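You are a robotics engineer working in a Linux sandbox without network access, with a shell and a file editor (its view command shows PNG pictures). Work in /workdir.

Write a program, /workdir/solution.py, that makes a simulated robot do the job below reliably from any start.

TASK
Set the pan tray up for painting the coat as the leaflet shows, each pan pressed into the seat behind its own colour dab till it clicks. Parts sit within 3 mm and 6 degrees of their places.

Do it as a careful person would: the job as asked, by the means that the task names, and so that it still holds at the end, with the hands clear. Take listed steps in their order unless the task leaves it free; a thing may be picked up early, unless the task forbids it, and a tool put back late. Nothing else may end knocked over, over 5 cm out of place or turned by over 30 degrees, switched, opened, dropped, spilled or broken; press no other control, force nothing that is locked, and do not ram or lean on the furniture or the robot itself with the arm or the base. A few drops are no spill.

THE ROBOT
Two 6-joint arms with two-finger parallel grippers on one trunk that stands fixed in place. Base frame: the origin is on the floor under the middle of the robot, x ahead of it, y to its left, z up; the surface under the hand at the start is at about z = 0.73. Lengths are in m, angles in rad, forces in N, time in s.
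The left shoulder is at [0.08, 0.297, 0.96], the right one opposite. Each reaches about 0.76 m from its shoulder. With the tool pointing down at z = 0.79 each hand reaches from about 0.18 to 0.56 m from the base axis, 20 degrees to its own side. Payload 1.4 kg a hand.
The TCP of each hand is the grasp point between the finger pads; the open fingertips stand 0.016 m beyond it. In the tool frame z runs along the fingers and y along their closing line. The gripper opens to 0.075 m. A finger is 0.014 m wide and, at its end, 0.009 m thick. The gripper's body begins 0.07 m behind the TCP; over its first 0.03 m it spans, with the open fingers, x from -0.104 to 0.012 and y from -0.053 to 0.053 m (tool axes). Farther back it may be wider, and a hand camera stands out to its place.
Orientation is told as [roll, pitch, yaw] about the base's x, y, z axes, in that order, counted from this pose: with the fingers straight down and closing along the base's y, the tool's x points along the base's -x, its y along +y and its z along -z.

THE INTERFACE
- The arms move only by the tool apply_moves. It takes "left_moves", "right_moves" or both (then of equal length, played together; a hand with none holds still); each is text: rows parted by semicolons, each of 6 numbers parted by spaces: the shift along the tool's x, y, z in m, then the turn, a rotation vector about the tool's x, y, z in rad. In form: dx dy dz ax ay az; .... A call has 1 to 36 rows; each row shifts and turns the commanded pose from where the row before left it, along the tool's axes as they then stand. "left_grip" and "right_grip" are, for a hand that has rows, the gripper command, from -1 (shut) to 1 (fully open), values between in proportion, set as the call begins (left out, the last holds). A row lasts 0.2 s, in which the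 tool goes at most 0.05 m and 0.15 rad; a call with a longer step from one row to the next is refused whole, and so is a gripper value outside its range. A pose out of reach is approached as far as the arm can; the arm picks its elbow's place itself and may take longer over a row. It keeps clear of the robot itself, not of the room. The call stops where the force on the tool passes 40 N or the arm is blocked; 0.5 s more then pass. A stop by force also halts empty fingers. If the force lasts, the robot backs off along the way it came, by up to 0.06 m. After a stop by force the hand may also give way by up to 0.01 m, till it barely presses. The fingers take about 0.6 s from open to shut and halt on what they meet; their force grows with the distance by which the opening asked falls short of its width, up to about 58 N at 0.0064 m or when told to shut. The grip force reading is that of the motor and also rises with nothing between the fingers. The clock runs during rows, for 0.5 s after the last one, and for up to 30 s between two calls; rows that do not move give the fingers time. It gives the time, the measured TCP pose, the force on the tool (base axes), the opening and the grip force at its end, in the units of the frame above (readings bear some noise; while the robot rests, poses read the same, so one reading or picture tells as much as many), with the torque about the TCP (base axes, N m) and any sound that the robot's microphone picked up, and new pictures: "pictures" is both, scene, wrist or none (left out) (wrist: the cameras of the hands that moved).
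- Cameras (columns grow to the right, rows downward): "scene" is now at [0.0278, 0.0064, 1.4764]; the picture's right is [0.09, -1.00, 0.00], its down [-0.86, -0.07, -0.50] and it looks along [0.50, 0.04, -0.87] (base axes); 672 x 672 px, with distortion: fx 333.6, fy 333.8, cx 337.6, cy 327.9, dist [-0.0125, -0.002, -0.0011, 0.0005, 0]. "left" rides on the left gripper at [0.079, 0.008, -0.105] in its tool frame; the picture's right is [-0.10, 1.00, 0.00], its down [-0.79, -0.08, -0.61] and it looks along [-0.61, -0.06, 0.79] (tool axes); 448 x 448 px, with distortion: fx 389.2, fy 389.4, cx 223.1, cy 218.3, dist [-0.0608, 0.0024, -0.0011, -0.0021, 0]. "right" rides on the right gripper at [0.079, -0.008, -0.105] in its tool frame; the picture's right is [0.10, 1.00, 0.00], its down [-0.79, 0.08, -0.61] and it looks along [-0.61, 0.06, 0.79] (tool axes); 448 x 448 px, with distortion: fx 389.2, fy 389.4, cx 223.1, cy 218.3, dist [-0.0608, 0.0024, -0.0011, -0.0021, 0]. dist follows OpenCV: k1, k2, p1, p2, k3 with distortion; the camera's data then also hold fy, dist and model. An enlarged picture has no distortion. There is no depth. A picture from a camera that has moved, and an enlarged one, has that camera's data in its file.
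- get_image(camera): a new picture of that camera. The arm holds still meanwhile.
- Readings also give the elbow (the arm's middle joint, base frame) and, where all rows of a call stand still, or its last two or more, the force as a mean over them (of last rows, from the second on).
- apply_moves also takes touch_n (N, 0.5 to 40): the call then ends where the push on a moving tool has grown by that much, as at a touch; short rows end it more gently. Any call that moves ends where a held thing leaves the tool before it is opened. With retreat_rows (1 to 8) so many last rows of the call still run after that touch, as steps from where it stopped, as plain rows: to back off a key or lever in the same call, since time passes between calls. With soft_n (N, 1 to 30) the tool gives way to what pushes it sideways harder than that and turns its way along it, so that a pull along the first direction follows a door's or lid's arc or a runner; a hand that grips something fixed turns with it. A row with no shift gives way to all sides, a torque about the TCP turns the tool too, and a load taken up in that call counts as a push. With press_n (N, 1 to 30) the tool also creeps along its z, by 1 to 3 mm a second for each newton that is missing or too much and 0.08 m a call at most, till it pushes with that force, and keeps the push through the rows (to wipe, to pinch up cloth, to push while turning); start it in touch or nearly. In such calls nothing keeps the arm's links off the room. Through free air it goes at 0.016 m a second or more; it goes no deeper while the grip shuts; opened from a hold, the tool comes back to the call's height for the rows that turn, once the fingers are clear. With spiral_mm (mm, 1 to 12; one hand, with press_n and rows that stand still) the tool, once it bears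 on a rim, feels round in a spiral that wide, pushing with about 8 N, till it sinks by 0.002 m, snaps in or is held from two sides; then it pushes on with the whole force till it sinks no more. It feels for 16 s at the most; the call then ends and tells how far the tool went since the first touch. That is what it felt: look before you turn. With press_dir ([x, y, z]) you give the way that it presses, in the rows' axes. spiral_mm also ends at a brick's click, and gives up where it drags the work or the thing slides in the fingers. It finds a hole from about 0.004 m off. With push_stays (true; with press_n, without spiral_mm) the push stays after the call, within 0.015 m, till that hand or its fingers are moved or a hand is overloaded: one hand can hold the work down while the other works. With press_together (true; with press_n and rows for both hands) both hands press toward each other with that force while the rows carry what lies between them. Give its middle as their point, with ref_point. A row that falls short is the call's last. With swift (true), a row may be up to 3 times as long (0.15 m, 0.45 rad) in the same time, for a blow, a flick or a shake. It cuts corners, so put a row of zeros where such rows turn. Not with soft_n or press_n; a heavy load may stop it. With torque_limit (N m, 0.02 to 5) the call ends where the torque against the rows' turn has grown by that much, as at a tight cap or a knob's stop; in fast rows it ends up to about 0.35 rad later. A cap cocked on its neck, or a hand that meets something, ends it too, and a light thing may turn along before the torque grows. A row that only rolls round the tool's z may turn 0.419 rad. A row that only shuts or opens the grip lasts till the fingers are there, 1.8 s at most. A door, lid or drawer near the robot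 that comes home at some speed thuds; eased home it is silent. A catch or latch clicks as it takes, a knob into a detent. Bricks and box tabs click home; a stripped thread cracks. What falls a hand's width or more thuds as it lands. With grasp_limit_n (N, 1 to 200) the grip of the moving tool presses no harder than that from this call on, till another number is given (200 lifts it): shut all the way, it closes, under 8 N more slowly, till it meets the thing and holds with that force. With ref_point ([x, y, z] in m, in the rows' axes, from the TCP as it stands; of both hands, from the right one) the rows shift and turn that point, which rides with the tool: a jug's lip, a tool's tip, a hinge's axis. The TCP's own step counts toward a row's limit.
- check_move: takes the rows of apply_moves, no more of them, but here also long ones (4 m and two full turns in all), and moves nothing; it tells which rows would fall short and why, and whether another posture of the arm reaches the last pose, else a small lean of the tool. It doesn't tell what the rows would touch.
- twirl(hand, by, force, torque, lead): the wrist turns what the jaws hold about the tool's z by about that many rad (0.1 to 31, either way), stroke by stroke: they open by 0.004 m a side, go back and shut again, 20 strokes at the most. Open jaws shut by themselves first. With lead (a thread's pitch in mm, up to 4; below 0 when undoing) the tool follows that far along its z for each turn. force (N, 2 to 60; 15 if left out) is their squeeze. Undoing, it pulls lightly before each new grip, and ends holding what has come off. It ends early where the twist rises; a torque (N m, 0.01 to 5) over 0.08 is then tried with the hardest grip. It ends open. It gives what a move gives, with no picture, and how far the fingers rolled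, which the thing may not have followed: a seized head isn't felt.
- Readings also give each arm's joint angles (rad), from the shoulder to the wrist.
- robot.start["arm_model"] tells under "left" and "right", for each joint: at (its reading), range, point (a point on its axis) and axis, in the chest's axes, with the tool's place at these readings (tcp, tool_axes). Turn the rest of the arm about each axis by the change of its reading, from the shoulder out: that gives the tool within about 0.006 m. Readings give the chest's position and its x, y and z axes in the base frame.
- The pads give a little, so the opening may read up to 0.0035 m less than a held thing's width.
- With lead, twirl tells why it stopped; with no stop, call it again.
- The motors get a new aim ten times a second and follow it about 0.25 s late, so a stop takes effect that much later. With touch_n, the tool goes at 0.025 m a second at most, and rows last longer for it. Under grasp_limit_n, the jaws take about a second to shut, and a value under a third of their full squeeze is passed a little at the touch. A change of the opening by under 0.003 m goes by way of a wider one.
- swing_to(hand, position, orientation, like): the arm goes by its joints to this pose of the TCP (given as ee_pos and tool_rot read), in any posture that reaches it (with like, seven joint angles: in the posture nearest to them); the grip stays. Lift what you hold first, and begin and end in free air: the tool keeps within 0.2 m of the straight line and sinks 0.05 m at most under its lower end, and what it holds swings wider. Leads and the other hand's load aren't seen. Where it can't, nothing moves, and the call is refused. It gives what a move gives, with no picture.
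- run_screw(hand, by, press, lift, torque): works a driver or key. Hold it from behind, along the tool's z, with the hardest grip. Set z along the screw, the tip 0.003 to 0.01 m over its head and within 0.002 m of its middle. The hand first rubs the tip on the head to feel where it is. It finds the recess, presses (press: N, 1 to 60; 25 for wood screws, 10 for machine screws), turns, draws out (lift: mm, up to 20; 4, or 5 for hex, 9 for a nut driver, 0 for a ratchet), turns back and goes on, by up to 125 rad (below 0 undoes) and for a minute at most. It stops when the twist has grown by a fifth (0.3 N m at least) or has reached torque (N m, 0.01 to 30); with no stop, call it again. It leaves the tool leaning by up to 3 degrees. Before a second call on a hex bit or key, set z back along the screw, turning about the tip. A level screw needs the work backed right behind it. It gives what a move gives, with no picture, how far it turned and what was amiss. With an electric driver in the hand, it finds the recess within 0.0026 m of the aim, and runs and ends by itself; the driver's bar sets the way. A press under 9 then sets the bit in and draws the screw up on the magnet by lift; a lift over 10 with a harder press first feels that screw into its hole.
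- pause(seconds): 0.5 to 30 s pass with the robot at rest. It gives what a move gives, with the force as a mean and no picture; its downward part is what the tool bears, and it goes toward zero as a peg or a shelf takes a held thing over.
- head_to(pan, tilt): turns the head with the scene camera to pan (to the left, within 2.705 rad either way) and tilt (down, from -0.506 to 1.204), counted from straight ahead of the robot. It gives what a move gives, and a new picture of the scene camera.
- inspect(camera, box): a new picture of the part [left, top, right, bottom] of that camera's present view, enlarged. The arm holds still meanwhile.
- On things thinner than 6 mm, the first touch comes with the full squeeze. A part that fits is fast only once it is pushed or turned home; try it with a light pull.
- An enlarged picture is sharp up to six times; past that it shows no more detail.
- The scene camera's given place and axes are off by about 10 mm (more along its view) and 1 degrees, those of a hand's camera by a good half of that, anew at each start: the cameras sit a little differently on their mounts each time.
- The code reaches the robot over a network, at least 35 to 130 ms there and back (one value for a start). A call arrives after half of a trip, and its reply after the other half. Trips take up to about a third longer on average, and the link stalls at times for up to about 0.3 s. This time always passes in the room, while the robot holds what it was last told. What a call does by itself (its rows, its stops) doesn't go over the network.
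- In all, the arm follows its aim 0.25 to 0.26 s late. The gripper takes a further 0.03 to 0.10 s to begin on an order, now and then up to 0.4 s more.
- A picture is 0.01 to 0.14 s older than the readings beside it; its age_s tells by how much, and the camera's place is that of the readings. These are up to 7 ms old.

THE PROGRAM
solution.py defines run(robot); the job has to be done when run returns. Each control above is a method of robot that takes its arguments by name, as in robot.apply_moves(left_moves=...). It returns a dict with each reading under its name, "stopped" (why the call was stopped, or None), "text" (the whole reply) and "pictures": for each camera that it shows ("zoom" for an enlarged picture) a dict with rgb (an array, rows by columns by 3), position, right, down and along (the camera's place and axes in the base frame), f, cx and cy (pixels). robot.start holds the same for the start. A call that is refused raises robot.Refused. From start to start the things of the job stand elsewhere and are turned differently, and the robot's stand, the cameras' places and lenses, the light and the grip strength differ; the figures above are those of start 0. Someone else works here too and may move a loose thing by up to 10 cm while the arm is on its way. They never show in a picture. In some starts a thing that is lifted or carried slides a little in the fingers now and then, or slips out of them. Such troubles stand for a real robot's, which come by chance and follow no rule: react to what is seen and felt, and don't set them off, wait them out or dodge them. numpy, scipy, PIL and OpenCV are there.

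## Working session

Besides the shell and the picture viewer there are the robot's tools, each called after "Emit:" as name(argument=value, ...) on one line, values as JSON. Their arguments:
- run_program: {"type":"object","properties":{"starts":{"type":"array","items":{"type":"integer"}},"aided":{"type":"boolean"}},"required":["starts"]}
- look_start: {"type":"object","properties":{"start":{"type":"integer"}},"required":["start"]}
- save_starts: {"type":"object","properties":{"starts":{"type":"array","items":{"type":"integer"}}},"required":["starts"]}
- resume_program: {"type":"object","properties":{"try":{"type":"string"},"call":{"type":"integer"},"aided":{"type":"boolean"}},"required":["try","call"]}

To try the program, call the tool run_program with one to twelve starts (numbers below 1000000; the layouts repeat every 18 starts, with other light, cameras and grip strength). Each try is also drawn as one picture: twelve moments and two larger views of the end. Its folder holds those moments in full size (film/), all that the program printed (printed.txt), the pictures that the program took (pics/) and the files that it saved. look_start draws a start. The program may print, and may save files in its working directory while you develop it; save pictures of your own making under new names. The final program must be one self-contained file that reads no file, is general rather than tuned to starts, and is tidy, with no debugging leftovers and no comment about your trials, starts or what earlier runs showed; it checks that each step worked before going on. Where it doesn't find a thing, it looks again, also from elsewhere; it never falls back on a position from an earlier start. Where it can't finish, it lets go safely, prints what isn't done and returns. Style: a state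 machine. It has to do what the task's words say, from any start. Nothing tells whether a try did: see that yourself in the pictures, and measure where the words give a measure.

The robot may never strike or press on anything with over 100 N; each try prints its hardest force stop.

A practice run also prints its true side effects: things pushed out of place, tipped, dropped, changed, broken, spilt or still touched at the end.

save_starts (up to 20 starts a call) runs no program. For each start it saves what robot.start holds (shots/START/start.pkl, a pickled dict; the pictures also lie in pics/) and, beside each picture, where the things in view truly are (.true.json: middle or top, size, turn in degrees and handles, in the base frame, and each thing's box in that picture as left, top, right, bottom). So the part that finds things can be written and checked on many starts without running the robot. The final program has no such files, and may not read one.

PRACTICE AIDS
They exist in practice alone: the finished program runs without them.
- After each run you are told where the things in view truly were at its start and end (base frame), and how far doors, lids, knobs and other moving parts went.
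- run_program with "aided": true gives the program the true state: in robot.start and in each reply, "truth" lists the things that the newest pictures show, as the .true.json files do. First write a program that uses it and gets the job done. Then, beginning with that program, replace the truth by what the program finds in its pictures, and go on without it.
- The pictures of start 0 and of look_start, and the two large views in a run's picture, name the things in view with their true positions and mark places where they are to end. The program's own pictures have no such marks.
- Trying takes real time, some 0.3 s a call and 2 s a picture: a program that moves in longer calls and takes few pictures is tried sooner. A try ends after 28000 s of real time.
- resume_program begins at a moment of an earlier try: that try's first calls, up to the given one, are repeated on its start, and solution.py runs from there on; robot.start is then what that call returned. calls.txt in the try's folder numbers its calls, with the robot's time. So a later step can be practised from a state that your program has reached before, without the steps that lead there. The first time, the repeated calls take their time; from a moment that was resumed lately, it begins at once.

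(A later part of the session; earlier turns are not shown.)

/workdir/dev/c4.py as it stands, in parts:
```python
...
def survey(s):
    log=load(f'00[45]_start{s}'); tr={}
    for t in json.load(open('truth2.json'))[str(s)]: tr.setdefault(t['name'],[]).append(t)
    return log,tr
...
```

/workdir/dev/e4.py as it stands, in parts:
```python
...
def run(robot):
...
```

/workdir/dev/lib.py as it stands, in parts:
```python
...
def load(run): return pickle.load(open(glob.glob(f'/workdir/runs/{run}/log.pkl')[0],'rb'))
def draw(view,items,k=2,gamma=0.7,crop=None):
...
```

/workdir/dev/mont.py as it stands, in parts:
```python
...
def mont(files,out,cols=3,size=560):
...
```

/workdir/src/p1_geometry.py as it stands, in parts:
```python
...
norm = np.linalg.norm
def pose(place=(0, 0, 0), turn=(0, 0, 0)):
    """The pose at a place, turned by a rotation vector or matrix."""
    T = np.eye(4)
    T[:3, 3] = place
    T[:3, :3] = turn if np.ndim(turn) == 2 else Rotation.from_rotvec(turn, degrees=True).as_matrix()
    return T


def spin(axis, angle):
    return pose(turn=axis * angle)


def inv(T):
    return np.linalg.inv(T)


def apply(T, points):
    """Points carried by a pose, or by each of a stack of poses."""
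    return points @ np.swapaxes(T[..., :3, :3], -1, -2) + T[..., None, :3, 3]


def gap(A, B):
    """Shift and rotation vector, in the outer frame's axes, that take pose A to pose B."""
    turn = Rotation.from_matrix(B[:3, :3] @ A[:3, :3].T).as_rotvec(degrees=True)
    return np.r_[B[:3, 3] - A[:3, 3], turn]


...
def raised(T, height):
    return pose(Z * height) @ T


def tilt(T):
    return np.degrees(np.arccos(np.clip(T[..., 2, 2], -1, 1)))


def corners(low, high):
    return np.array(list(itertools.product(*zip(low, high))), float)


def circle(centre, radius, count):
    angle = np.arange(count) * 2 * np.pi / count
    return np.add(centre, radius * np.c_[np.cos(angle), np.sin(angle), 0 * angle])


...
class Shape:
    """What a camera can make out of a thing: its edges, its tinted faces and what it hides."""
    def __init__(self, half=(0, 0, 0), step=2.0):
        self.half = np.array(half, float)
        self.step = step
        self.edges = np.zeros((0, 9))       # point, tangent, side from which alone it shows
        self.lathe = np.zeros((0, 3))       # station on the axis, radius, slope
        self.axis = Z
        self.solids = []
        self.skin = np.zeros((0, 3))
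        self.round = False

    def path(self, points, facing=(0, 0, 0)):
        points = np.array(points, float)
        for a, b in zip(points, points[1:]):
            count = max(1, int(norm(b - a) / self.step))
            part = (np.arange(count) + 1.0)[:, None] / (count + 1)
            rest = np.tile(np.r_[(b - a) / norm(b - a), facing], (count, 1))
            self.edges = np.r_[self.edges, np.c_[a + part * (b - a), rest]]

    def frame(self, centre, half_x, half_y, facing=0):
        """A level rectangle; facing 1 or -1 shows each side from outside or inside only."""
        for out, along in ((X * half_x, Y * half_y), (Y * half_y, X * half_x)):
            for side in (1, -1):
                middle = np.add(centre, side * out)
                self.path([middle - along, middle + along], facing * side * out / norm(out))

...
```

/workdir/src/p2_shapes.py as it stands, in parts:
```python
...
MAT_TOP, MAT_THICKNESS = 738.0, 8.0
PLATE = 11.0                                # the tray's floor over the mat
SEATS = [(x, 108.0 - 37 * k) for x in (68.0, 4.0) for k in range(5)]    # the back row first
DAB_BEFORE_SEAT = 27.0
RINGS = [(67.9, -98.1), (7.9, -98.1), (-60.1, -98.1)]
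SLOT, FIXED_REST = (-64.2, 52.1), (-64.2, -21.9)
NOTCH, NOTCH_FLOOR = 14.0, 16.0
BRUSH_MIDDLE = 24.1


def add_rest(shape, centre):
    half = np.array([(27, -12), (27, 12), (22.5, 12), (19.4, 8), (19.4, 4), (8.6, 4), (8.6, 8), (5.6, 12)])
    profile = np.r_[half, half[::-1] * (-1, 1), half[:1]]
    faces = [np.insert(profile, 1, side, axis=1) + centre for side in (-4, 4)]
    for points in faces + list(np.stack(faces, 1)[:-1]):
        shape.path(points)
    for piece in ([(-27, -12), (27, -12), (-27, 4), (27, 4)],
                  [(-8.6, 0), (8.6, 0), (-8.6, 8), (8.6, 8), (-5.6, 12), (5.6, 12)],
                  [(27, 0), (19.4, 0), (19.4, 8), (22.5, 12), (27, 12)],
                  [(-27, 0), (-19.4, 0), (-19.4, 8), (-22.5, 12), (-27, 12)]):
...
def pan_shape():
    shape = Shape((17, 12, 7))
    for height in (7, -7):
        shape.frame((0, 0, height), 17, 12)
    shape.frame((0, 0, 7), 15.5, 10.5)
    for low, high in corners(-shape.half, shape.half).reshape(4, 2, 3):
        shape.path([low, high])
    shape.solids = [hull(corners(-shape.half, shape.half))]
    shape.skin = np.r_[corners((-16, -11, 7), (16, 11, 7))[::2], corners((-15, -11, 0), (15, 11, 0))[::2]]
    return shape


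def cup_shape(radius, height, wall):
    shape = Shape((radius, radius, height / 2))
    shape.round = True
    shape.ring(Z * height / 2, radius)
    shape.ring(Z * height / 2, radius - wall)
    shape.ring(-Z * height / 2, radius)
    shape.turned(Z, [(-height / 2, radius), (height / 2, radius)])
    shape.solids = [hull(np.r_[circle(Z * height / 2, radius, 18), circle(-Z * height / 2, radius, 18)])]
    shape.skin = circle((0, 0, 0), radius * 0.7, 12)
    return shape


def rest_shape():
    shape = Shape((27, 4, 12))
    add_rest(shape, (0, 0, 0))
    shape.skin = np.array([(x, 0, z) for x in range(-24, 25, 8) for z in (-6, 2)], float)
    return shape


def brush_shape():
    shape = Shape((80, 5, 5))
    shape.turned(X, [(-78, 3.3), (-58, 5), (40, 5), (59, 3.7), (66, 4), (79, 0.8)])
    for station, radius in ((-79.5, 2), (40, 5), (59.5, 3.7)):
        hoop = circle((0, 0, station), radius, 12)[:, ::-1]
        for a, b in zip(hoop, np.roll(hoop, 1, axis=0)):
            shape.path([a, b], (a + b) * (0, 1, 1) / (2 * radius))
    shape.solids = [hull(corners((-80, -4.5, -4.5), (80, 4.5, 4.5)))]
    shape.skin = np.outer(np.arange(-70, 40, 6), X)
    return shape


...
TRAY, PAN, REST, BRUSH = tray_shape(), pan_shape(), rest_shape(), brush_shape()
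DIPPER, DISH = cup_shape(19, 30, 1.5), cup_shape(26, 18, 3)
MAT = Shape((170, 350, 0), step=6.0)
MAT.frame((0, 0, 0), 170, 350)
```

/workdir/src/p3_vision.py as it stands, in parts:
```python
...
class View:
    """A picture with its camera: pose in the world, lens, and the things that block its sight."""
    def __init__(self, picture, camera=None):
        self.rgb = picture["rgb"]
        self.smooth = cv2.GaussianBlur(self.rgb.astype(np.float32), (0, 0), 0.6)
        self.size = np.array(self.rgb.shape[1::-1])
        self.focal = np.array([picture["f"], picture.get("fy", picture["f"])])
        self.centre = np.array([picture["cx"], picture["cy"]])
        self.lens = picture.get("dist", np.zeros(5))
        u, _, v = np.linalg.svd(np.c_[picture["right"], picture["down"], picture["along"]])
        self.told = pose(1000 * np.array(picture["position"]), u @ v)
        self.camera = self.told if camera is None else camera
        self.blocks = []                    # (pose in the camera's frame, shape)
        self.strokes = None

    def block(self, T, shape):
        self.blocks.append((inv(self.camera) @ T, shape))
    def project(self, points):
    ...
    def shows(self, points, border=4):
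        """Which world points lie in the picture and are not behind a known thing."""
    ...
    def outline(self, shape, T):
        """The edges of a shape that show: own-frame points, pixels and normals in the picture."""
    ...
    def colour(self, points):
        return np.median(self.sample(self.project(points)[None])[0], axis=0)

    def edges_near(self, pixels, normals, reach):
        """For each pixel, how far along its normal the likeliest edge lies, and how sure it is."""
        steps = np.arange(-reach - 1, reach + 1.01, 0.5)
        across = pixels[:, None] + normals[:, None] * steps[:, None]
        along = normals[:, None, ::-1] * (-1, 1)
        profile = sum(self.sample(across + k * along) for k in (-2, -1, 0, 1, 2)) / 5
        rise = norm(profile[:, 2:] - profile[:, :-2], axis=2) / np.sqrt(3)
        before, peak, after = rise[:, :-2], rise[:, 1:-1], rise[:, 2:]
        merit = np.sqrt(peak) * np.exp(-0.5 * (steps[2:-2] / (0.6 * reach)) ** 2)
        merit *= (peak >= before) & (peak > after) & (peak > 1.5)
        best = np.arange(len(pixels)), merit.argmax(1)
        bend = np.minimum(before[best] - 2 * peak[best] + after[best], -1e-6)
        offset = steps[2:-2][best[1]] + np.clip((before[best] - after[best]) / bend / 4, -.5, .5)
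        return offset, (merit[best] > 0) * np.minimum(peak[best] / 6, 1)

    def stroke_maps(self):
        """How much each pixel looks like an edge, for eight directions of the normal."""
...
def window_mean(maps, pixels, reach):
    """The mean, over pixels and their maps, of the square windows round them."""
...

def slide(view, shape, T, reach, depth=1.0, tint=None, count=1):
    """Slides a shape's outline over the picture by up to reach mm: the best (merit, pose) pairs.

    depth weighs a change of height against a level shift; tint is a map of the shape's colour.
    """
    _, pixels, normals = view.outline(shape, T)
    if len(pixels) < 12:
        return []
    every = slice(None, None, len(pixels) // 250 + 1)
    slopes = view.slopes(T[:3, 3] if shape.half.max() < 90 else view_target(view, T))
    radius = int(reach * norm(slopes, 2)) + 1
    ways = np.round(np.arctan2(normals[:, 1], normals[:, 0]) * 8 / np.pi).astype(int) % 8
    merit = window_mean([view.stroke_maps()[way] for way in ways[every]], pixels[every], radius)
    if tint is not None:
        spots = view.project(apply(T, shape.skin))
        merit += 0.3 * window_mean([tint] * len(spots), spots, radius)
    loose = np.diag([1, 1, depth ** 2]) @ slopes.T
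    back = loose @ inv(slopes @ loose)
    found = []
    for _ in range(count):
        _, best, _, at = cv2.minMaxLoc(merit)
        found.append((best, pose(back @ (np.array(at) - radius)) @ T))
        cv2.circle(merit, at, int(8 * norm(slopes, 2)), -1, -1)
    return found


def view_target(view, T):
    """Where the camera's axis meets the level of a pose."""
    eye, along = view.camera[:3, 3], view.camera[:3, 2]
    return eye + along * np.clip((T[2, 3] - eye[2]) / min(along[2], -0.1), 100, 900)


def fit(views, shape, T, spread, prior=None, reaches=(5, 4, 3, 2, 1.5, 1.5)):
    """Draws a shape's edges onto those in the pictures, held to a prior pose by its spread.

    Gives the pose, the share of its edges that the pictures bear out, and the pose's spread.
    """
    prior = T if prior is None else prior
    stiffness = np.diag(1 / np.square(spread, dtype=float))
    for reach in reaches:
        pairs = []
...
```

View /tmp/a.png

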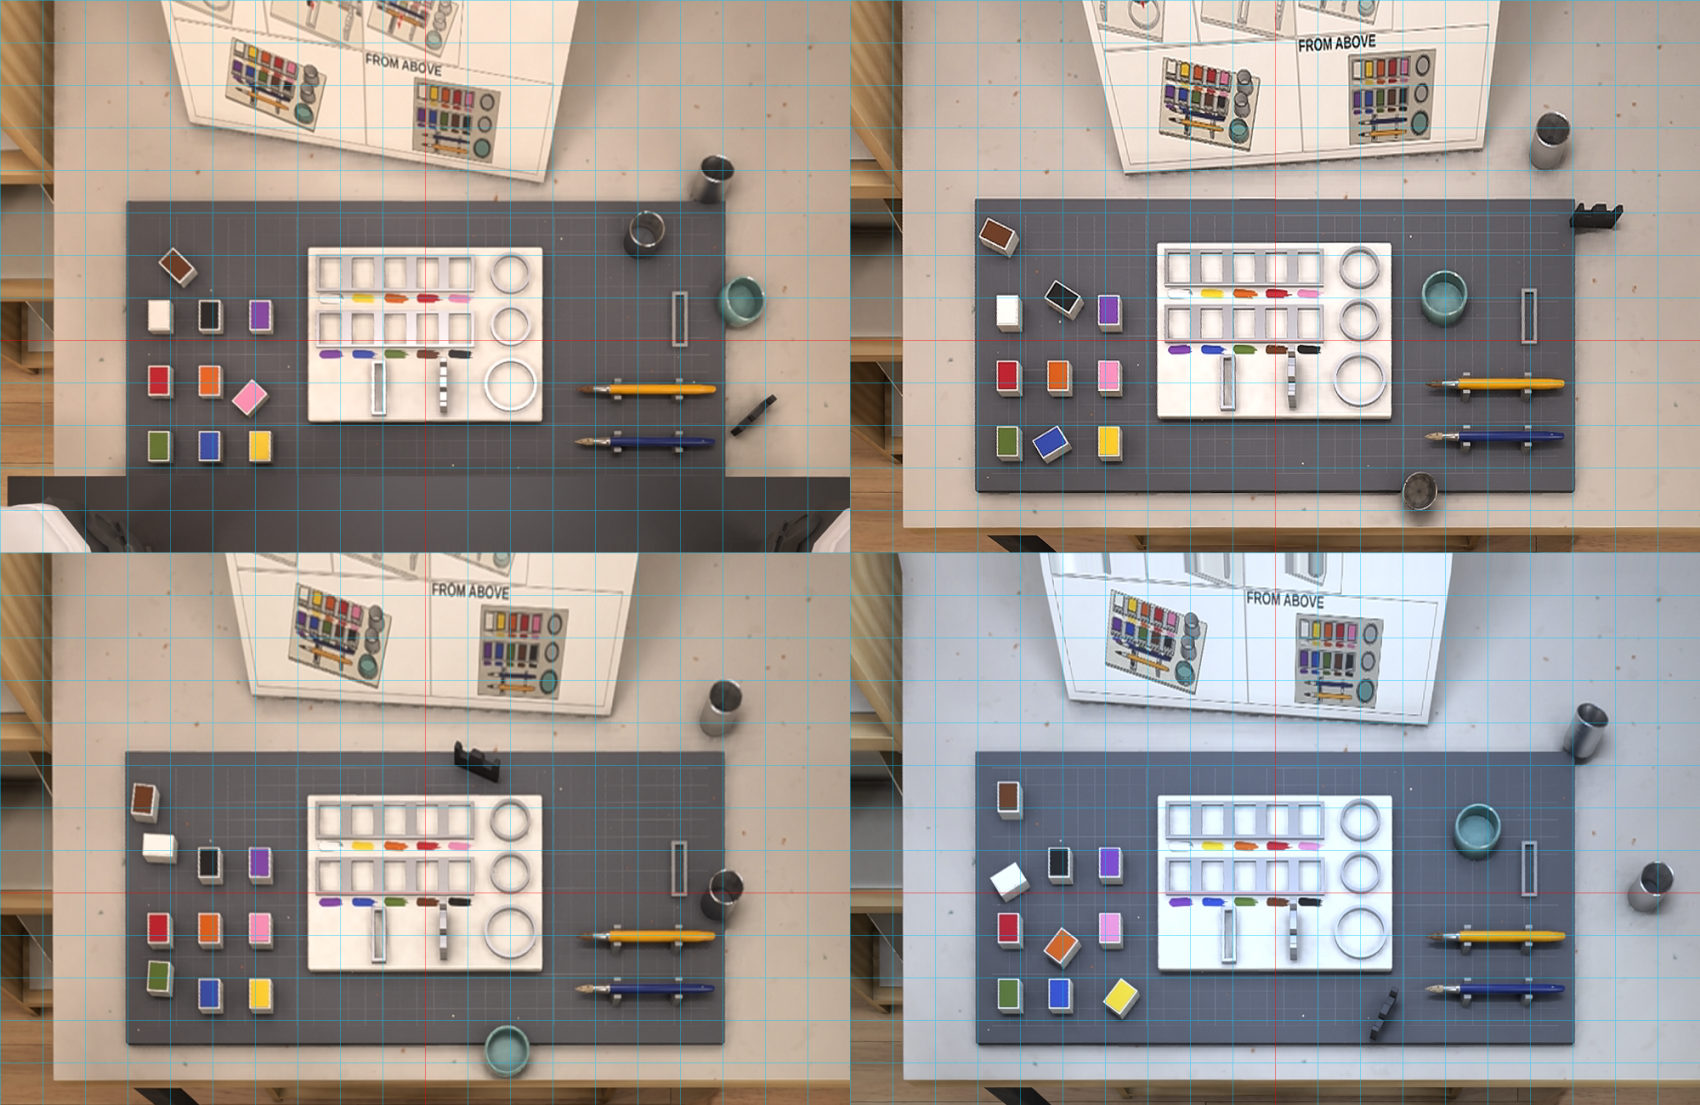

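```bash
cd /workdir/src; python3 - <<'E'
s=open('p3_vision.py').read()
a=s.index("def slide(");b=s.index("def fit(")
s=s[:a]+'''def slide(view, shape, T, reach, depth=1.0, tint=None, count=1):
    """Slides a shape's outline over the picture by up to reach mm: the best (merit, pose) pairs.

    depth weighs a change of height against a level shift; tint is a map of the shape's colour.
    """
    points, pixels, normals = view.outline(shape, T)
    if len(pixels) < 12:
        return []
    every = slice(None, None, len(pixels) // 200 + 1)
    anchor = apply(T, points[[norm(pixels - pixels.mean(0), axis=1).argmin()]])[0]
    scale = norm(view.slopes(anchor), 2)
    radius = int(reach * scale) + 1
    ways = np.round(np.arctan2(normals[:, 1], normals[:, 0]) * 8 / np.pi).astype(int) % 8
    merit = window_mean([view.stroke_maps()[way] for way in ways[every]], pixels[every], radius)
    if tint is not None:
        spots = view.project(apply(T, shape.skin))
        merit += 0.25 * window_mean([tint] * len(spots), spots, radius)
    found = []
    for _ in range(count):
        _, best, _, at = cv2.minMaxLoc(merit)
        cv2.circle(merit, at, int(8 * scale), -1, -1)
        shift = np.zeros(3)
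        for _ in range(3):
            slopes = view.slopes(anchor + shift)
            loose = np.diag([1, 1, depth ** 2]) @ slopes.T
            miss = view.project(anchor) + at - radius - view.project(anchor + shift)
            shift += loose @ np.linalg.pinv(slopes @ loose) @ miss
        found.append((best, pose(shift) @ T))
    return found


'''+s[b:]
s=s.replace('''    def edges_near(''','''    def tones(self, colours):
        """Lightness and chroma against the mat's colour, which cancels the light."""
        ratio = np.log(np.maximum(colours, 4) / self.grey)
        return np.concatenate([ratio.mean(-1, keepdims=True), ratio - ratio.mean(-1, keepdims=True)], -1)

    def erase(self, shape, T):
        """Takes a thing that is accounted for out of the search for others."""
        pixels = np.round(self.outline(shape, T)[1]).astype(np.int32)
        for strokes in self.stroke_maps() if len(pixels) else []:
            if len(shape.skin):
                cv2.fillConvexPoly(strokes, cv2.convexHull(pixels), -0.05)
            for pixel in pixels:
                cv2.circle(strokes, pixel, 2, 0, -1)

    def edges_near(''')
s=s.replace("        self.strokes = None\n","        self.strokes = None\n        self.grey = np.full(3, 98.0)\n",1)
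s+='''
def unlike(tones, tone):
    """How far tones lie from a thing's own, in units of what light and gloss can do to it."""
    chroma = norm(tones[..., 1:] - tone[1:], axis=-1) / (0.06 + 0.25 * norm(tone[1:]))
    return np.hypot(chroma, (tones[..., 0] - tone[0]) / 0.45)

'''
open('p3_vision.py','w').write(s)

s=open('p1_geometry.py').read()
s=s.replace('''        self.skin = np.zeros((0, 3))
        self.round = False
''','''        self.skin = np.zeros((0, 3))        # where its colour shows
        self.round = False
        self.same = [pose()]                # turns that leave it looking the same
        self.stances = [pose()]             # the ways in which it can lie, the right one first

    def bulk(self):
        """Points all over the outside of the shape."""
        grid = np.array(list(itertools.product(*(np.linspace(-1, 1, int(h / 2.5) + 2) for h in self.half))))
        grid = grid[abs(grid).max(1) == 1]
        if self.round:
            grid[:, :2] *= (abs(grid[:, :2]).max(1) / (norm(grid[:, :2], axis=1) + 1e-9))[:, None]
        return grid * self.half
''')
open('p1_geometry.py','w').write(s)

s=open('p2_shapes.py').read()
s=s.replace("""    shape.skin = np.r_[corners((-16, -11, 7), (16, 11, 7))[::2], corners((-15, -11, 0), (15, 11, 0))[::2]]
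""","""    shape.skin = np.array([(x, y, 7.0) for x in (-11, 0, 11) for y in (-6, 0, 6)])
    shape.same.append(spin(Z, 180))
    shape.stances += [spin(X, 90), spin(X, 180), spin(Y, 90)]
""")
s=s.replace("""    shape.skin = circle((0, 0, 0), radius * 0.7, 12)
""","""    shape.skin = circle((0, 0, 0), radius * 0.7, 12)
    shape.same = [spin(Z, yaw) for yaw in range(0, 360, 15)]
    shape.stances += [spin(X, 90), spin(X, 180)]
""")
s=s.replace("""for z in (-6, 2)], float)
""","""for z in (-6, 2)], float)
    shape.same.append(spin(Z, 180))
    shape.stances += [spin(X, 90), spin(X, 180)]
""")
s=s.replace("""    shape.skin = np.outer(np.arange(-70, 40, 6), X)
""","""    shape.skin = np.outer(np.arange(-70, 40, 6), X)
    shape.same.append(spin(X, 180))
""")
s=s.replace("""BRUSH_MIDDLE = 24.1
""","""BRUSH_MIDDLE = 24.1
# What stands fast, in the tray's frame: x, y, half length, half width, top.
FIXTURES = [(40, -200, 260, 637, -MAT_THICKNESS), (-10, 0, 170, 350, 0), (0, 0, 100, 135, PLATE),
            (*SEATS[2], 21, 91, PLATE + 3.5), (*SEATS[7], 21, 91, PLATE + 3.5),
            (4, -98, 88, 30, PLATE + 4.7), (*SLOT, 30.6, 8, PLATE + 5.6),
            (*FIXED_REST, 27, 4, PLATE + 24), (20, -295, 31, 8, 6)]
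FIXTURES += [(x + post, y, 3.5, 4, 16 if post else 8)
             for x in (-124, -64) for y in (-217, -287) for post in (-9, 0, 9)]
# Lightness and chroma against the mat.
WHITE, STEEL, BLACK = (0.9, 0.01, 0.03, -0.04), (-0.2, 0.04, 0.01, -0.05), (-0.85, 0.03, 0, -0.03)
TEAL, BLUE, YELLOW = (0.1, -0.15, 0.1, 0.05), (-0.3, -0.3, -0.14, 0.44), (0.15, 0.75, 0.42, -1.17)
""")
s+='''LEAFLET = Shape((4, 210, 150), step=5.0)    # from the middle of its foot, z up along the sheet
LEAFLET.path([(0, 210, 120), (0, 210, 0), (0, -210, 0), (0, -210, 120)])
LEAFLET_SLANT = 25.0

'''
s=s.replace("MAT.frame((0, 0, 0), 170, 350)\n\n","MAT.frame((-10, 0, 0), 170, 350)\n")
open('p2_shapes.py','w').write(s)
E
cat > p4_world.py <<'E'
# ------------------------------------------------------------------------------- the work place

class Part:
    """A loose thing: how it looks, where it lies (T, None while unknown) and where it belongs."""

    def __init__(self, name, shape, tone, goal, depth):
        self.name, self.shape, self.tone = name, shape, np.array(tone)
        self.goal = goal
        self.depth = depth                  # how far it sinks past the rim of its seat
        self.bulk = shape.bulk()
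        self.T = None
        self.home = False
        self.tries = 0
        self.failed = []                    # (side, hold) pairs that did not work

    def off_goal(self, T):
        """The least shift and turn that take a pose of the part to its goal."""
        return gap(T, likest(self.shape, self.goal, T))


def likest(shape, T, other):
    """Among the poses that look the same as T, the one turned least from another."""
    if shape.round or shape is BRUSH:
        turn = (inv(T) @ other)[:3, :3]
        a, b = (0, 1) if shape.round else (1, 2)
        return T @ spin(shape.axis, np.degrees(np.arctan2(turn[b, a] - turn[a, b], turn[a, a] + turn[b, b])))
    return max((T @ same for same in shape.same), key=lambda S: np.sum(S[:3, :3] * other[:3, :3]))


def levelled(shape, T):
    """The nearest pose in which a shape lies flat."""
    if shape is BRUSH:
        return pose(T[:3, 3], Z * np.degrees(np.arctan2(T[1, 0], T[0, 0])))
    up = T[2, :3]
    if shape.round:
        flat = Z * np.sign(up[2]) if abs(up[2]) > 0.7 else up * (1, 1, 0)
    else:
        flat = np.where(abs(up) == abs(up).max(), up, 0)
    turn = Rotation.align_vectors([Z], [T[:3, :3] @ flat / norm(flat)])[0]
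    return pose(T[:3, 3], turn.as_matrix() @ T[:3, :3])


def attitudes(shape, tumbled):
    """The turns in which a search tries a shape."""
    if shape is BRUSH:
        return [] if tumbled else [spin(Z, yaw) for yaw in range(2, 362, 4)]
    if shape.round and not tumbled:
        return [pose()] + [spin(Z, yaw) @ spin(X, 20) for yaw in range(0, 360, 45)]
    return [spin(Z, yaw) @ stance for stance in (shape.stances[1:] if tumbled else shape.stances[:1])
            for yaw in range(0, 360 if abs(stance[2, 2]) < 0.5 else 1 if shape.round else 180, 15)]


class World:
    """The tray, the leaflet and the parts, as the cameras have found them."""

    def __init__(self, tray, leaflet, dabs):
        self.tray, self.leaflet = tray, leaflet

        def part(name, shape, tone, place, floor, depth, yaw=0):
            return Part(name, shape, tone, tray @ pose((*place, floor + shape.half[2]), Z * yaw), depth)

        self.parts = [part(f"pan {k % 5 + 1} of the {('back', 'front')[k // 5]} row", PAN, dab, seat, PLATE, 3.5)
                      for k, (seat, dab) in enumerate(zip(SEATS, dabs))]
        self.parts += [part(f"{name} dipper", DIPPER, STEEL, ring, PLATE, 4.7)
                       for name, ring in zip(("back", "front"), RINGS)]
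        self.parts += [part("mixing dish", DISH, TEAL, RINGS[2], PLATE, 4.7),
                       part("brush rest", REST, BLACK, SLOT, PLATE, 5.6)]
        self.parts += [part(f"{name} brush", BRUSH, tone, (SLOT[0] + side * NOTCH, BRUSH_MIDDLE),
                            PLATE + NOTCH_FLOOR, 5, 90)
                       for name, tone, side in (("blue", BLUE, 1), ("yellow", YELLOW, -1))]

    def floor(self, points):
        """The height of what stands fast under some points."""
        local = apply(inv(self.tray), points)[:, None, :2]
        fixtures = np.array(FIXTURES)
        over = (abs(local - fixtures[:, :2]) <= fixtures[:, 2:4]).all(2)
        return MAT_TOP + np.where(over, fixtures[:, 4], -MAT_THICKNESS).max(1)

    def obstacles(self, but=None):
        """All that a hand must keep clear of, as (pose, half size, whether round)."""
        found = [(self.tray @ pose((x, y, top - 50)), (half_x, half_y, 50), False)
                 for x, y, half_x, half_y, top in FIXTURES]
        found += [(part.T, part.shape.half, part.shape.round)
                  for part in self.parts if part is not but and part.T is not None]
        found += [(self.leaflet @ pose((30, 0, 150)), (35, 215, 160), False),
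                  (self.tray @ pose((300, 540, 200)), (300, 100, 400), False),      # the shelf
                  (pose((0, 0, 825)), (172, 430, 17), False)]                       # the robot's plate
        return found + [(pose((60, y, 930)), (62, 62, 90), True) for y in (-300, 300)]

    def take_light(self, view):
        spots = apply(self.tray, np.array([(x, y, 0) for x in range(-165, 160, 15) for y in range(-340, 341, 20)]))
        spots = spots[view.shows(spots) & (self.floor(spots) == MAT_TOP)]
        if len(spots) > 10:
            view.grey = view.colour(spots)

    def misfit(self, view, part, T):
        """How little the colour seen at a pose is that of the part."""
        spots = apply(T, part.shape.skin)
        spots = spots[view.shows(spots)]
        if len(spots) < 3:
            return 1.0
        tone = view.tones(view.colour(spots))
        if part.shape is PAN and (view.camera[:3, 3] - T[:3, 3]) @ T[:3, 2] < 100:
            return 0.7 + unlike(tone, np.array(WHITE) - (0.3, 0, 0, 0)) / 2
        return unlike(tone, part.tone)

    def settle(self, view, part, T):
        """Fits a pose near T in which the part lies on what is under it: (pose, support)."""
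        shape, support = part.shape, 0
        for reaches in ((4, 3, 2), (3, 2, 1.5), (2, 1.5)):
            heights = self.floor(apply(T, part.bulk))
            uneven = np.ptp(heights) > 0 or heights[0] > MAT_TOP
            T = T if uneven else levelled(shape, T)
            sight = T[:3, 3] - view.camera[:3, 3]
            for _ in range(2):
                points = apply(T, part.bulk)
                T = pose(sight * (self.floor(points) - points[:, 2]).max() / sight[2]) @ T
            lean = (2 if shape is BRUSH else 10) if uneven else 0.3
            T, support, _ = fit([view], shape, T, (4, 4, 0.5, lean, lean, 8), reaches=reaches)
        return levelled(shape, T) if shape is BRUSH else T, support

    def sightings(self, view, parts, tumbled):
        """Places in a picture where one of these parts, all of one shape, may lie."""
        shape = parts[0].shape
        tones = [part.tone for part in parts] + ([np.array(WHITE)] if tumbled and shape is PAN else [])
        seen = view.tones(view.smooth)
        tint = np.max([np.exp(-unlike(seen, tone) ** 2 / 2) for tone in tones], axis=0).astype(np.float32)
        tinted = cv2.erode(tint, np.ones((4, 4))) > 0.5
        rough = []
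        for x, y in itertools.product(range(-165, 400, 120), range(-700, 450, 120)):
            tile = self.tray @ pose((x, y, 0))
            pixels = view.project(apply(tile, corners((-70, -70, 0), (70, 70, 20))))
            (left, top), (right, bottom) = np.clip([pixels.min(0), pixels.max(0)], 0, view.size).astype(int)
            if not tinted[top:bottom, left:right].any():
                continue
            for turn in attitudes(shape, tumbled):
                T = raised(tile @ turn, -apply(turn, parts[0].bulk)[:, 2].min())
                rough += slide(view, shape, T, 68, 0, tint, 1 + len(parts) // 3)
        chosen = []
        for _, T in sorted(rough, key=lambda pair: -pair[0]):
            close = sum(norm(T[:3, 3] - other[:3, 3]) < 14 for other in chosen)
            if close < 3 and len(chosen) < 3 * len(parts) + 9 and self.on_table(T):
                chosen.append(T)
        found = []
        for T in chosen:
            for _, T in slide(view, shape, T, 6, 0, tint):
                T, support = self.settle(view, parts[0], T)
                merit = max([0] + [merit for merit, _ in slide(view, shape, T, 0, 0)])
                found.append((0.6 * support + min(1.2 * merit, 0.4), view, T))
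        return found

    def on_table(self, T):
        x, y, _ = (inv(self.tray) @ T)[:3, 3]
        behind, along, _ = (inv(self.leaflet) @ T)[:3, 3]
        return -230 < x < 480 and y < 440 and not (behind > -8 and abs(along) < 225 + behind / 2)

    def search(self, views):
        """Checks each part at its last place, and looks all over the pictures for the rest."""
        for view in views:
            self.take_light(view)
            view.erase(TRAY, self.tray)
            view.erase(MAT, self.tray)
        for part in self.parts:
            if part.T is not None:
                self.track(views, part)
        for shape in (PAN, DISH, BRUSH, REST, DIPPER):
            found = []
            for tumbled, enough in ((False, 0.8), (True, 0.55)):
                missing = [part for part in self.parts if part.shape is shape and part.T is None]
                if missing:
                    found += [item for view in views for item in self.sightings(view, missing, tumbled)]
                    self.assign(views, missing, found, enough)

    def track(self, views, part):
        views = [view for view in views if view.shows(apply(part.T, part.bulk)).all()]
        for view in views:
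            T, support, _ = fit([view], part.shape, part.T, (3, 3, 0.3, 1, 1, 3), reaches=(4, 3, 2, 1.5))
            if support > 0.6 and self.misfit(view, part, T) < 2:
                part.T = T
                for other in views:
                    other.erase(part.shape, T)
                return
        if views:
            part.T, part.home = None, False

    def assign(self, views, parts, found, enough):
        """Gives each part the sighting that suits it best."""
        taken = [part.T for part in self.parts if part.T is not None]
        distinct = []
        for quality, view, T in sorted(found, key=lambda item: -item[0]):
            suits = [quality - 0.1 * self.misfit(view, part, T) ** 2 for part in parts]
            if max(suits) > enough - 0.1 and all(norm(T[:3, 3] - other[:3, 3]) > 15 for other in taken):
                taken.append(T)
                distinct.append((suits, T))
        worth = np.array([suits for suits, _ in distinct]).reshape(-1, len(parts)) - (enough - 0.1)
        for row, column in zip(*linear_sum_assignment(np.maximum(worth, 0), maximize=True)):
            if worth[row, column] > 0:
                parts[column].T = distinct[row][1]
                for view in views:
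                    view.erase(parts[column].shape, parts[column].T)


def find_tray(view):
    """The tray's rough pose from a picture of the whole table, or None."""
    rough = [pair for x in (350, 500) for y in (-100, 50, 200) for yaw in (-8, -4, 0, 4, 8)
             for pair in slide(view, TRAY_ON_MAT, pose((x, y, MAT_TOP), Z * yaw), 100, 0)]
    fits = [fit([view], TRAY_ON_MAT, T, (20, 20, 15, 1.5, 1.5, 4))
            for _, T in sorted(rough, key=lambda pair: -pair[0])[:5]]
    T, support, _ = max(fits, key=lambda result: result[1])
    return T if support > 0.45 else None


def find_leaflet(views, tray):
    rough = [pair for view in views for yaw in np.arange(-14, 15, 1.0)
             for pair in slide(view, LEAFLET, tray @ pose((220, 0, -MAT_THICKNESS), Z * yaw)
                               @ spin(Y, LEAFLET_SLANT), 90, 0, count=2)]
    starts = [T for _, T in sorted(rough, key=lambda pair: -pair[0]) if (inv(tray) @ T)[0, 3] > 175][:12]
    fits = [fit(views, LEAFLET, T, (10, 10, 0.3, 0.3, 2, 3)) for T in starts]
    return max(fits, key=lambda result: result[1])[0]


def read_dabs(view, tray):
    patch = np.array([(x - DAB_BEFORE_SEAT, y, PLATE) for x in (-1, 0, 1) for y in (-3, 0, 3, 6)])
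    return [view.tones(view.colour(apply(tray, patch + (*seat, 0)))) for seat in SEATS]

E
python3 - <<'E'
s=open('/workdir/src/p2_shapes.py').read()
s=s.replace("""LEAFLET = Shape(""","""TRAY_ON_MAT = Shape(step=8.0)               # as much as a picture of the whole table shows
TRAY_ON_MAT.frame((-10, 0, 0), 170, 350)
TRAY_ON_MAT.frame((0, 0, PLATE - 2), 100, 135)
LEAFLET = Shape(""")
s=s.replace("DAB_BEFORE_SEAT = 27.0","DAB_BEFORE_SEAT = 27.5")
open('/workdir/src/p2_shapes.py','w').write(s)
E
cd ../dev; cat > t1.py <<'E'
from c4 import *
cams=pickle.load(open('cams.pkl','rb'))
NAMES=['white','lemon yellow','chestnut orange','crimson red','rose pink','violet','ultramarine blue','olive green','umber brown','black']
def truename(i,p): return NAMES[i]+' pan' if i<10 else ['steel dipper','steel dipper','mixing dish','black brush rest','blue sable brush','yellow sable brush'][i-10]
def truthpose(t):
    return pose(np.array(t['centre'])*1000,Z*(90 if 'sable' in t['name'] else t['yaw']+90))
def world_for(s):
    log,tr=survey(s);TR=pose(np.r_[np.array(tr['pan tray'][0]['centre'][:2])*1000,738])
    vs=[View(log[i][2]['pictures']['zoom'],cams[s]) for i in (3,4)]
    w=World(TR,find_leaflet(vs,TR),[WHITE]*10);w.take_light(vs[0]);w=World(TR,w.leaflet,read_dabs(vs[0],TR))
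    return log,tr,vs,w
if __name__=='__main__':
  ims=[]
  for s in map(int,sys.argv[1:]):
    t0=time.time();log,tr,vs,w=world_for(s)
    v0=View(log[2][2]['pictures']['scene']);T=find_tray(v0);t1=time.time()
    w.search(vs)
    L=inv(w.tray)@w.leaflet
    out=f'{s} t {t1-t0:.1f} {time.time()-t1:.1f} tray {None if T is None else gap(w.tray,T).round(0)} leaf {L[:3,3].round(0)} {Rotation.from_matrix(L[:3,:3]).as_euler("xyz",degrees=True).round(0)}'
    errs=[]
    for i,p in enumerate(w.parts):
        if p.T is None: out+=f'\n    MISSING {p.name}';continue
        t=min(tr[truename(i,p)],key=lambda t:norm(truthpose(t)[:3,3]-p.T[:3,3]));g=gap(likest(p.shape,truthpose(t),p.T),p.T);tt=t['tilt']%90
        errs.append(norm(g[:3]))
        if norm(g[:3])>3 or abs(g[5])>3 or abs(tilt(p.T)-tt)>3: out+=f'\n    {p.name} {g.round(1)} tilt {tilt(p.T):.0f} true {tt}'
    print(out,'max',np.round(max(errs),1),flush=True)
    pickle.dump((w.tray,w.leaflet,[p.T for p in w.parts]),open(f'/tmp/world{s}.pkl','wb'))
    ims+=[draw(v,[(p.shape,p.T) for p in w.parts if p.T is not None]+[(LEAFLET,w.leaflet)]) for v in vs]
  mont(ims[:4],'/tmp/a.png',2,800)
E
export OMP_NUM_THREADS=1; (python3 t1.py 12 1 2 > /tmp/o1 2>&1 &  python3 t1.py 5 15 0 >/tmp/o2 2>&1; wait); cat /tmp/o1 /tmp/o2
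```

```text
12 t 3.7 93.5 tray [-10.  -3.  -1.  -0.   1.  -0.] leaf [221.  68.  -8.] [ -0.  26. -10.]
    pan 1 of the back row [ 0.7 -1.2 -0.   0.   0.  -3.5] tilt 0 true 0
    pan 4 of the back row [ 0.5 -0.8 -0.   0.  -0.  -3.2] tilt 0 true 0
    pan 4 of the front row [-153.5 -240.4   21.4   90.    37.5  -34. ] tilt 96 true 0
    back dipper [-1.2  0.1  1.4  1.4 19.   0. ] tilt 19 true 16
    mixing dish [-6.2  3.2  4.9 -0.5  5.5 -0. ] tilt 5 true 13
    blue brush [-3.   2.8  8.1  0.   0.  -0.3] tilt 0 true 0
    yellow brush [-3.7  1.   8.7  0.   0.   0.5] tilt 0 true 0 max 286.0
1 t 3.9 72.3 tray [-2. 20.  1.  1. -0.  0.] leaf [221.  -7.  -8.] [ 0. 25. -3.]
    pan 3 of the back row [ -19.5 -201.7   22.7   91.6    3.1    9. ] tilt 92 true 0
    pan 4 of the back row [ 0.5 -0.5  0.  -0.   0.   4.5] tilt 0 true 0
    pan 2 of the front row [ 0.7 -0.5  0.   0.   0.   3.6] tilt 0 true 0
    front dipper [-0.1  0.6  1.6 -2.9 -4.6 -0. ] tilt 5 true 0
    blue brush [-5.5  3.2  8.3  0.   0.   0.4] tilt 0 true 0
    yellow brush [-5.7  2.9  8.1  0.   0.   0.3] tilt 0 true 0 max 203.9
2 t 3.0 39.6 tray [16.  5.  1.  0. -1.  0.] leaf [212. -16.  -8.] [ 0. 26.  1.]
    pan 3 of the back row [ 0.3 -0.  -0.   0.  -0.   3.8] tilt 0 true 0
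    pan 4 of the back row [ 0.7 -0.3 -0.   0.   0.  -4.5] tilt 0 true 0
    mixing dish [ -4.5  -2.8  10.2  14.2 -21.   -0. ] tilt 25 true 0
    blue brush [-5.1  2.   8.3  0.   0.   0.4] tilt 0 true 0
    yellow brush [-5.5  1.6  8.2  0.   0.  -0.2] tilt 0 true 0 max 11.6
5 t 3.7 59.7 tray [ 14. -23.   3.  -1.  -1.  -1.] leaf [223. -37.  -8.] [ 1. 31.  5.]
    pan 3 of the back row [-0.4 -0.5  0.  -0.   0.   3.9] tilt 0 true 0
    pan 4 of the front row [ 0.1 -0.3 -0.  -0.   0.  -3.2] tilt 0 true 0
    front dipper [ -3.5   1.8   0.9   6.1 -16.7   0. ] tilt 18 true 27
    blue brush [-5.6  2.8  8.6  0.   0.   0.8] tilt 0 true 0
    yellow brush [-5.8  2.8  8.1  0.   0.  -0. ] tilt 0 true 0 max 10.6
15 t 5.3 73.3 tray [-7. 11. 11.  0. -0.  0.] leaf [213.  31.  -8.] [ 0. 25. -4.]
    blue brush [-5.7  3.7  8.5  0.   0.   0.7] tilt 0 true 0
    yellow brush [-5.7  3.1  8.1  0.   0.  -0.3] tilt 0 true 0 max 10.8
0 t 2.8 49.9 tray [  6.   2. -14.   0.  -0.   1.] leaf [221.   3.  -8.] [ 0. 26.  8.]
    pan 1 of the back row [   43.  -1010.8    -8.     -0.      0.     37.7] tilt 0 true 0
    pan 4 of the back row [ 0.4 -0.9 -0.  -0.  -0.   4.2] tilt 0 true 0
    pan 1 of the front row [ 0.4 -0.7 -0.   0.  -0.   4.9] tilt 0 true 0
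    pan 4 of the front row [ -45.  -999.4   -8.    -0.     0.    -9.2] tilt 0 true 0
    blue brush [-4.4  3.3  8.4  0.   0.   0.2] tilt 0 true 0
    yellow brush [-4.7  3.1  8.   0.   0.   0.1] tilt 0 true 0 max 1011.7
```

```bash
cd /workdir/src; python3 - <<'E'
s=open('p4_world.py').read()
a=s.index("    def settle(");b=s.index("    def sightings(")
s=s[:a]+'''    def rise(self, part, T):
        """How far a pose, or each of a stack, must go up for the part to just touch what is under it."""
        points = apply(T, part.bulk)
        return (self.floor(points.reshape(-1, 3)).reshape(points.shape[:-1]) - points[..., 2]).max(-1)

    def settle(self, view, part, T):
        """Fits a pose near T in which the part lies level or tipped over an edge: (pose, support)."""
        results = []
        for tipping in (False, True):
            S, sight = T, T[:3, 3] - view.camera[:3, 3]
            for reaches in ((4, 3, 2), (2, 1.5)):
                S = levelled(part.shape, S)
                if tipping:
                    tips = pose(S[:3, 3]) @ TIPS @ pose(turn=S[:3, :3])
                    S = tips[self.rise(part, tips).argmin()]
                for _ in range(3):
                    S = pose(0.8 * sight * self.rise(part, S) / sight[2]) @ S
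                lean = 2 if tipping else 0.3
                S, support, _ = fit([view], part.shape, S, (4, 4, 0.7, lean, lean, 8), reaches=reaches)
            results.append((S, support))
            if part.shape is BRUSH or support < 0.3 or np.ptp(self.floor(apply(S, 1.2 * part.bulk))) == 0:
                break
        return max(results, key=lambda result: result[1])

'''+s[b:]
s=s.replace('''class Part:''','''TIPS = np.array([pose()] + [pose(turn=axis * angle) for axis in circle((0, 0, 0), 1, 12) for angle in range(4, 33, 4)])


class Part:''')
s=s.replace("self.bulk = shape.bulk()","self.bulk = shape.bulk() * ((1, 0, 1) if shape is BRUSH else 1)")
s=s.replace('''        local = apply(inv(self.tray), points)[:, None, :2]
        fixtures = np.array(FIXTURES)
        over = (abs(local - fixtures[:, :2]) <= fixtures[:, 2:4]).all(2)
        return MAT_TOP + np.where(over, fixtures[:, 4], -MAT_THICKNESS).max(1)
''','''        x, y, _ = apply(inv(self.tray), points).T
        heights = np.full(len(points), -MAT_THICKNESS)
        for middle_x, middle_y, half_x, half_y, top in FIXTURES:
            heights[(abs(x - middle_x) <= half_x) & (abs(y - middle_y) <= half_y) & (heights < top)] = top
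        return MAT_TOP + heights
''')
open('p4_world.py','w').write(s)
E
cd ../dev; cat > t2.py <<'E'
from t1 import *
import cProfile,pstats
orig=World.assign
def assign(self,views,parts,found,enough):
    seen=[];out=[]
    for q,v,T in sorted(found,key=lambda i:-i[0]):
        if any(norm(T[:3,3]-o[:3,3])<15 for o in seen): continue
        seen.append(T);d=min(norm(truthpose(t)[:3,3]-T[:3,3]) for i,p in enumerate(self.parts) if p.shape is parts[0].shape for t in tr[truename(i,p)])
        out.append(f"{'T' if d<8 else 'f'}{q:.2f}/{min(self.misfit(v,p,T) for p in parts):.1f}")
    print('  ',parts[0].name,enough,' '.join(out[:16]))
    orig(self,views,parts,found,enough)
World.assign=assign
for s in map(int,sys.argv[1:]):
    log,tr,vs,w=world_for(s)
    cProfile.run('w.search(vs)','/tmp/prof')
pstats.Stats('/tmp/prof').sort_stats('cumtime').print_stats(16)
E
python3 t2.py 12 0 | cut -c1-190
```

```text
   pan 1 of the back row 0.8 T0.95/0.2 T0.94/1.7 T0.91/0.3 T0.91/1.3 T0.91/0.5 T0.91/0.4 T0.91/0.5 T0.90/1.3 T0.89/0.3 T0.81/0.5 f0.64/1.3 f0.62/0.6 f0.61/0.7 f0.58/0.6 f0.58/1.6 f0.54/0.5
   pan 4 of the front row 0.55 f0.98/1.0 T0.95/2.5 T0.95/5.1 T0.91/4.9 T0.91/2.5 T0.91/7.3 T0.91/6.0 T0.91/5.8 T0.90/3.3 T0.89/6.1 T0.81/3.1 f0.78/1.8 f0.67/0.1 f0.64/2.0 f0.62/3.0 f0.61/1.2
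   mixing dish 0.8 T0.86/0.4 f0.51/2.7 f0.48/2.9 f0.25/2.6 f0.19/2.6 f0.11/2.7
   blue brush 0.8 T0.95/0.3 T0.93/0.2 f0.89/3.6 f0.89/0.4 f0.88/3.7 f0.87/3.7 f0.85/3.6 f0.85/0.3 f0.84/3.6 f0.84/3.6 f0.83/3.6 f0.80/0.2 f0.64/3.3 f0.51/0.2
   brush rest 0.8 T0.88/0.8 f0.60/1.2 f0.48/4.7 f0.37/2.0 f0.37/1.1 f0.34/1.4 f0.34/0.8 f0.33/0.9 f0.30/1.3 f0.26/0.8 f0.25/0.7 f0.20/0.8 f0.17/0.9 f0.10/0.9
   back dipper 0.8 T0.90/0.1 T0.89/0.4 f0.59/2.2 f0.50/0.7 f0.48/3.4 f0.47/1.2 f0.39/0.6 f0.33/0.9 f0.24/0.4 f0.18/1.0 f0.11/0.3 f0.06/0.4
   pan 1 of the back row 0.8 f0.95/1.0 f0.95/1.0 T0.94/0.5 T0.93/0.8 T0.92/0.2 T0.91/0.1 T0.89/0.2 T0.89/0.0 T0.88/0.4 T0.87/0.9 T0.85/0.4 T0.84/0.7 f0.71/0.7 f0.70/0.7 f0.64/0.7 f0.63/1.3
   mixing dish 0.8 T0.94/0.2 f0.50/2.9 f0.49/2.5 f0.48/2.5 f0.44/3.5 f0.39/2.5 f0.28/1.7 f0.20/0.9 f0.18/1.7
   blue brush 0.8 f0.96/3.5 f0.95/3.6 f0.94/3.5 f0.94/3.6 f0.93/3.5 f0.93/3.5 f0.93/3.5 f0.91/0.1 f0.86/0.1 T0.79/0.1 f0.68/0.1 f0.46/0.1 f0.33/3.3
   brush rest 0.8 T0.91/1.7 f0.50/1.6 f0.40/1.9 f0.36/1.0 f0.35/3.9 f0.34/0.8 f0.32/0.6 f0.30/3.9 f0.30/1.1 f0.26/2.0 f0.26/1.9 f0.25/3.7 f0.22/3.9
   brush rest 0.55 T0.91/1.7 f0.64/2.4 f0.59/1.9 f0.54/1.5 f0.54/0.7 f0.46/1.2 f0.43/1.6 f0.36/1.0 f0.35/3.9 f0.34/0.8 f0.30/3.9 f0.29/2.6 f0.25/3.7 f0.23/3.8 f0.22/4.0 f0.09/3.3
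   back dipper 0.8 T0.90/1.3 T0.89/0.4 f0.46/1.2 f0.46/0.8 f0.43/0.9 f0.40/0.3 f0.35/2.4 f0.33/2.5 f0.32/2.3 f0.32/0.9 f0.30/0.9 f0.27/0.6 f0.24/1.0 f0.15/0.8
Mon Dec 21 08:41:00 2026    /tmp/prof

         13502994 function calls in 67.524 seconds

   Ordered by: cumulative time
   List reduced from 221 to 16 due to restriction <16>

   ncalls  tottime  percall  cumtime  percall filename:lineno(function)
        1    0.000    0.000   67.524   67.524 {built-in method builtins.exec}
        1    0.000    0.000   67.524   67.524 <string>:1(<module>)
        1    0.004    0.004   67.524   67.524 /workdir/src/p4_world.py:170(search)
       12    0.214    0.018   66.501    5.542 /workdir/src/p4_world.py:135(sightings)
     4075    2.285    0.001   46.036    0.011 /workdir/src/p3_vision.py:117(slide)
     7650   14.923    0.002   16.810    0.002 /workdir/src/p3_vision.py:107(window_mean)
   207147    9.980    0.000   16.788    0.000 /workdir/src/p3_vision.py:23(project)
      198    0.070    0.000   16.418    0.083 /workdir/src/p4_world.py:116(settle)
      540    0.677    0.001   14.086    0.026 /workdir/src/p3_vision.py:148(fit)
    24462    1.274    0.000   12.395    0.001 /workdir/src/p3_vision.py:33(slopes)
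     5461    0.536    0.000   11.932    0.002 /workdir/src/p3_vision.py:47(outline)
     5461    1.758    0.000    7.486    0.001 /workdir/src/p1_geometry.py:139(seen_from)
   621441    3.111    0.000    3.111    0.000 /workdir/src/p3_vision.py:25(<genexpr>)
```

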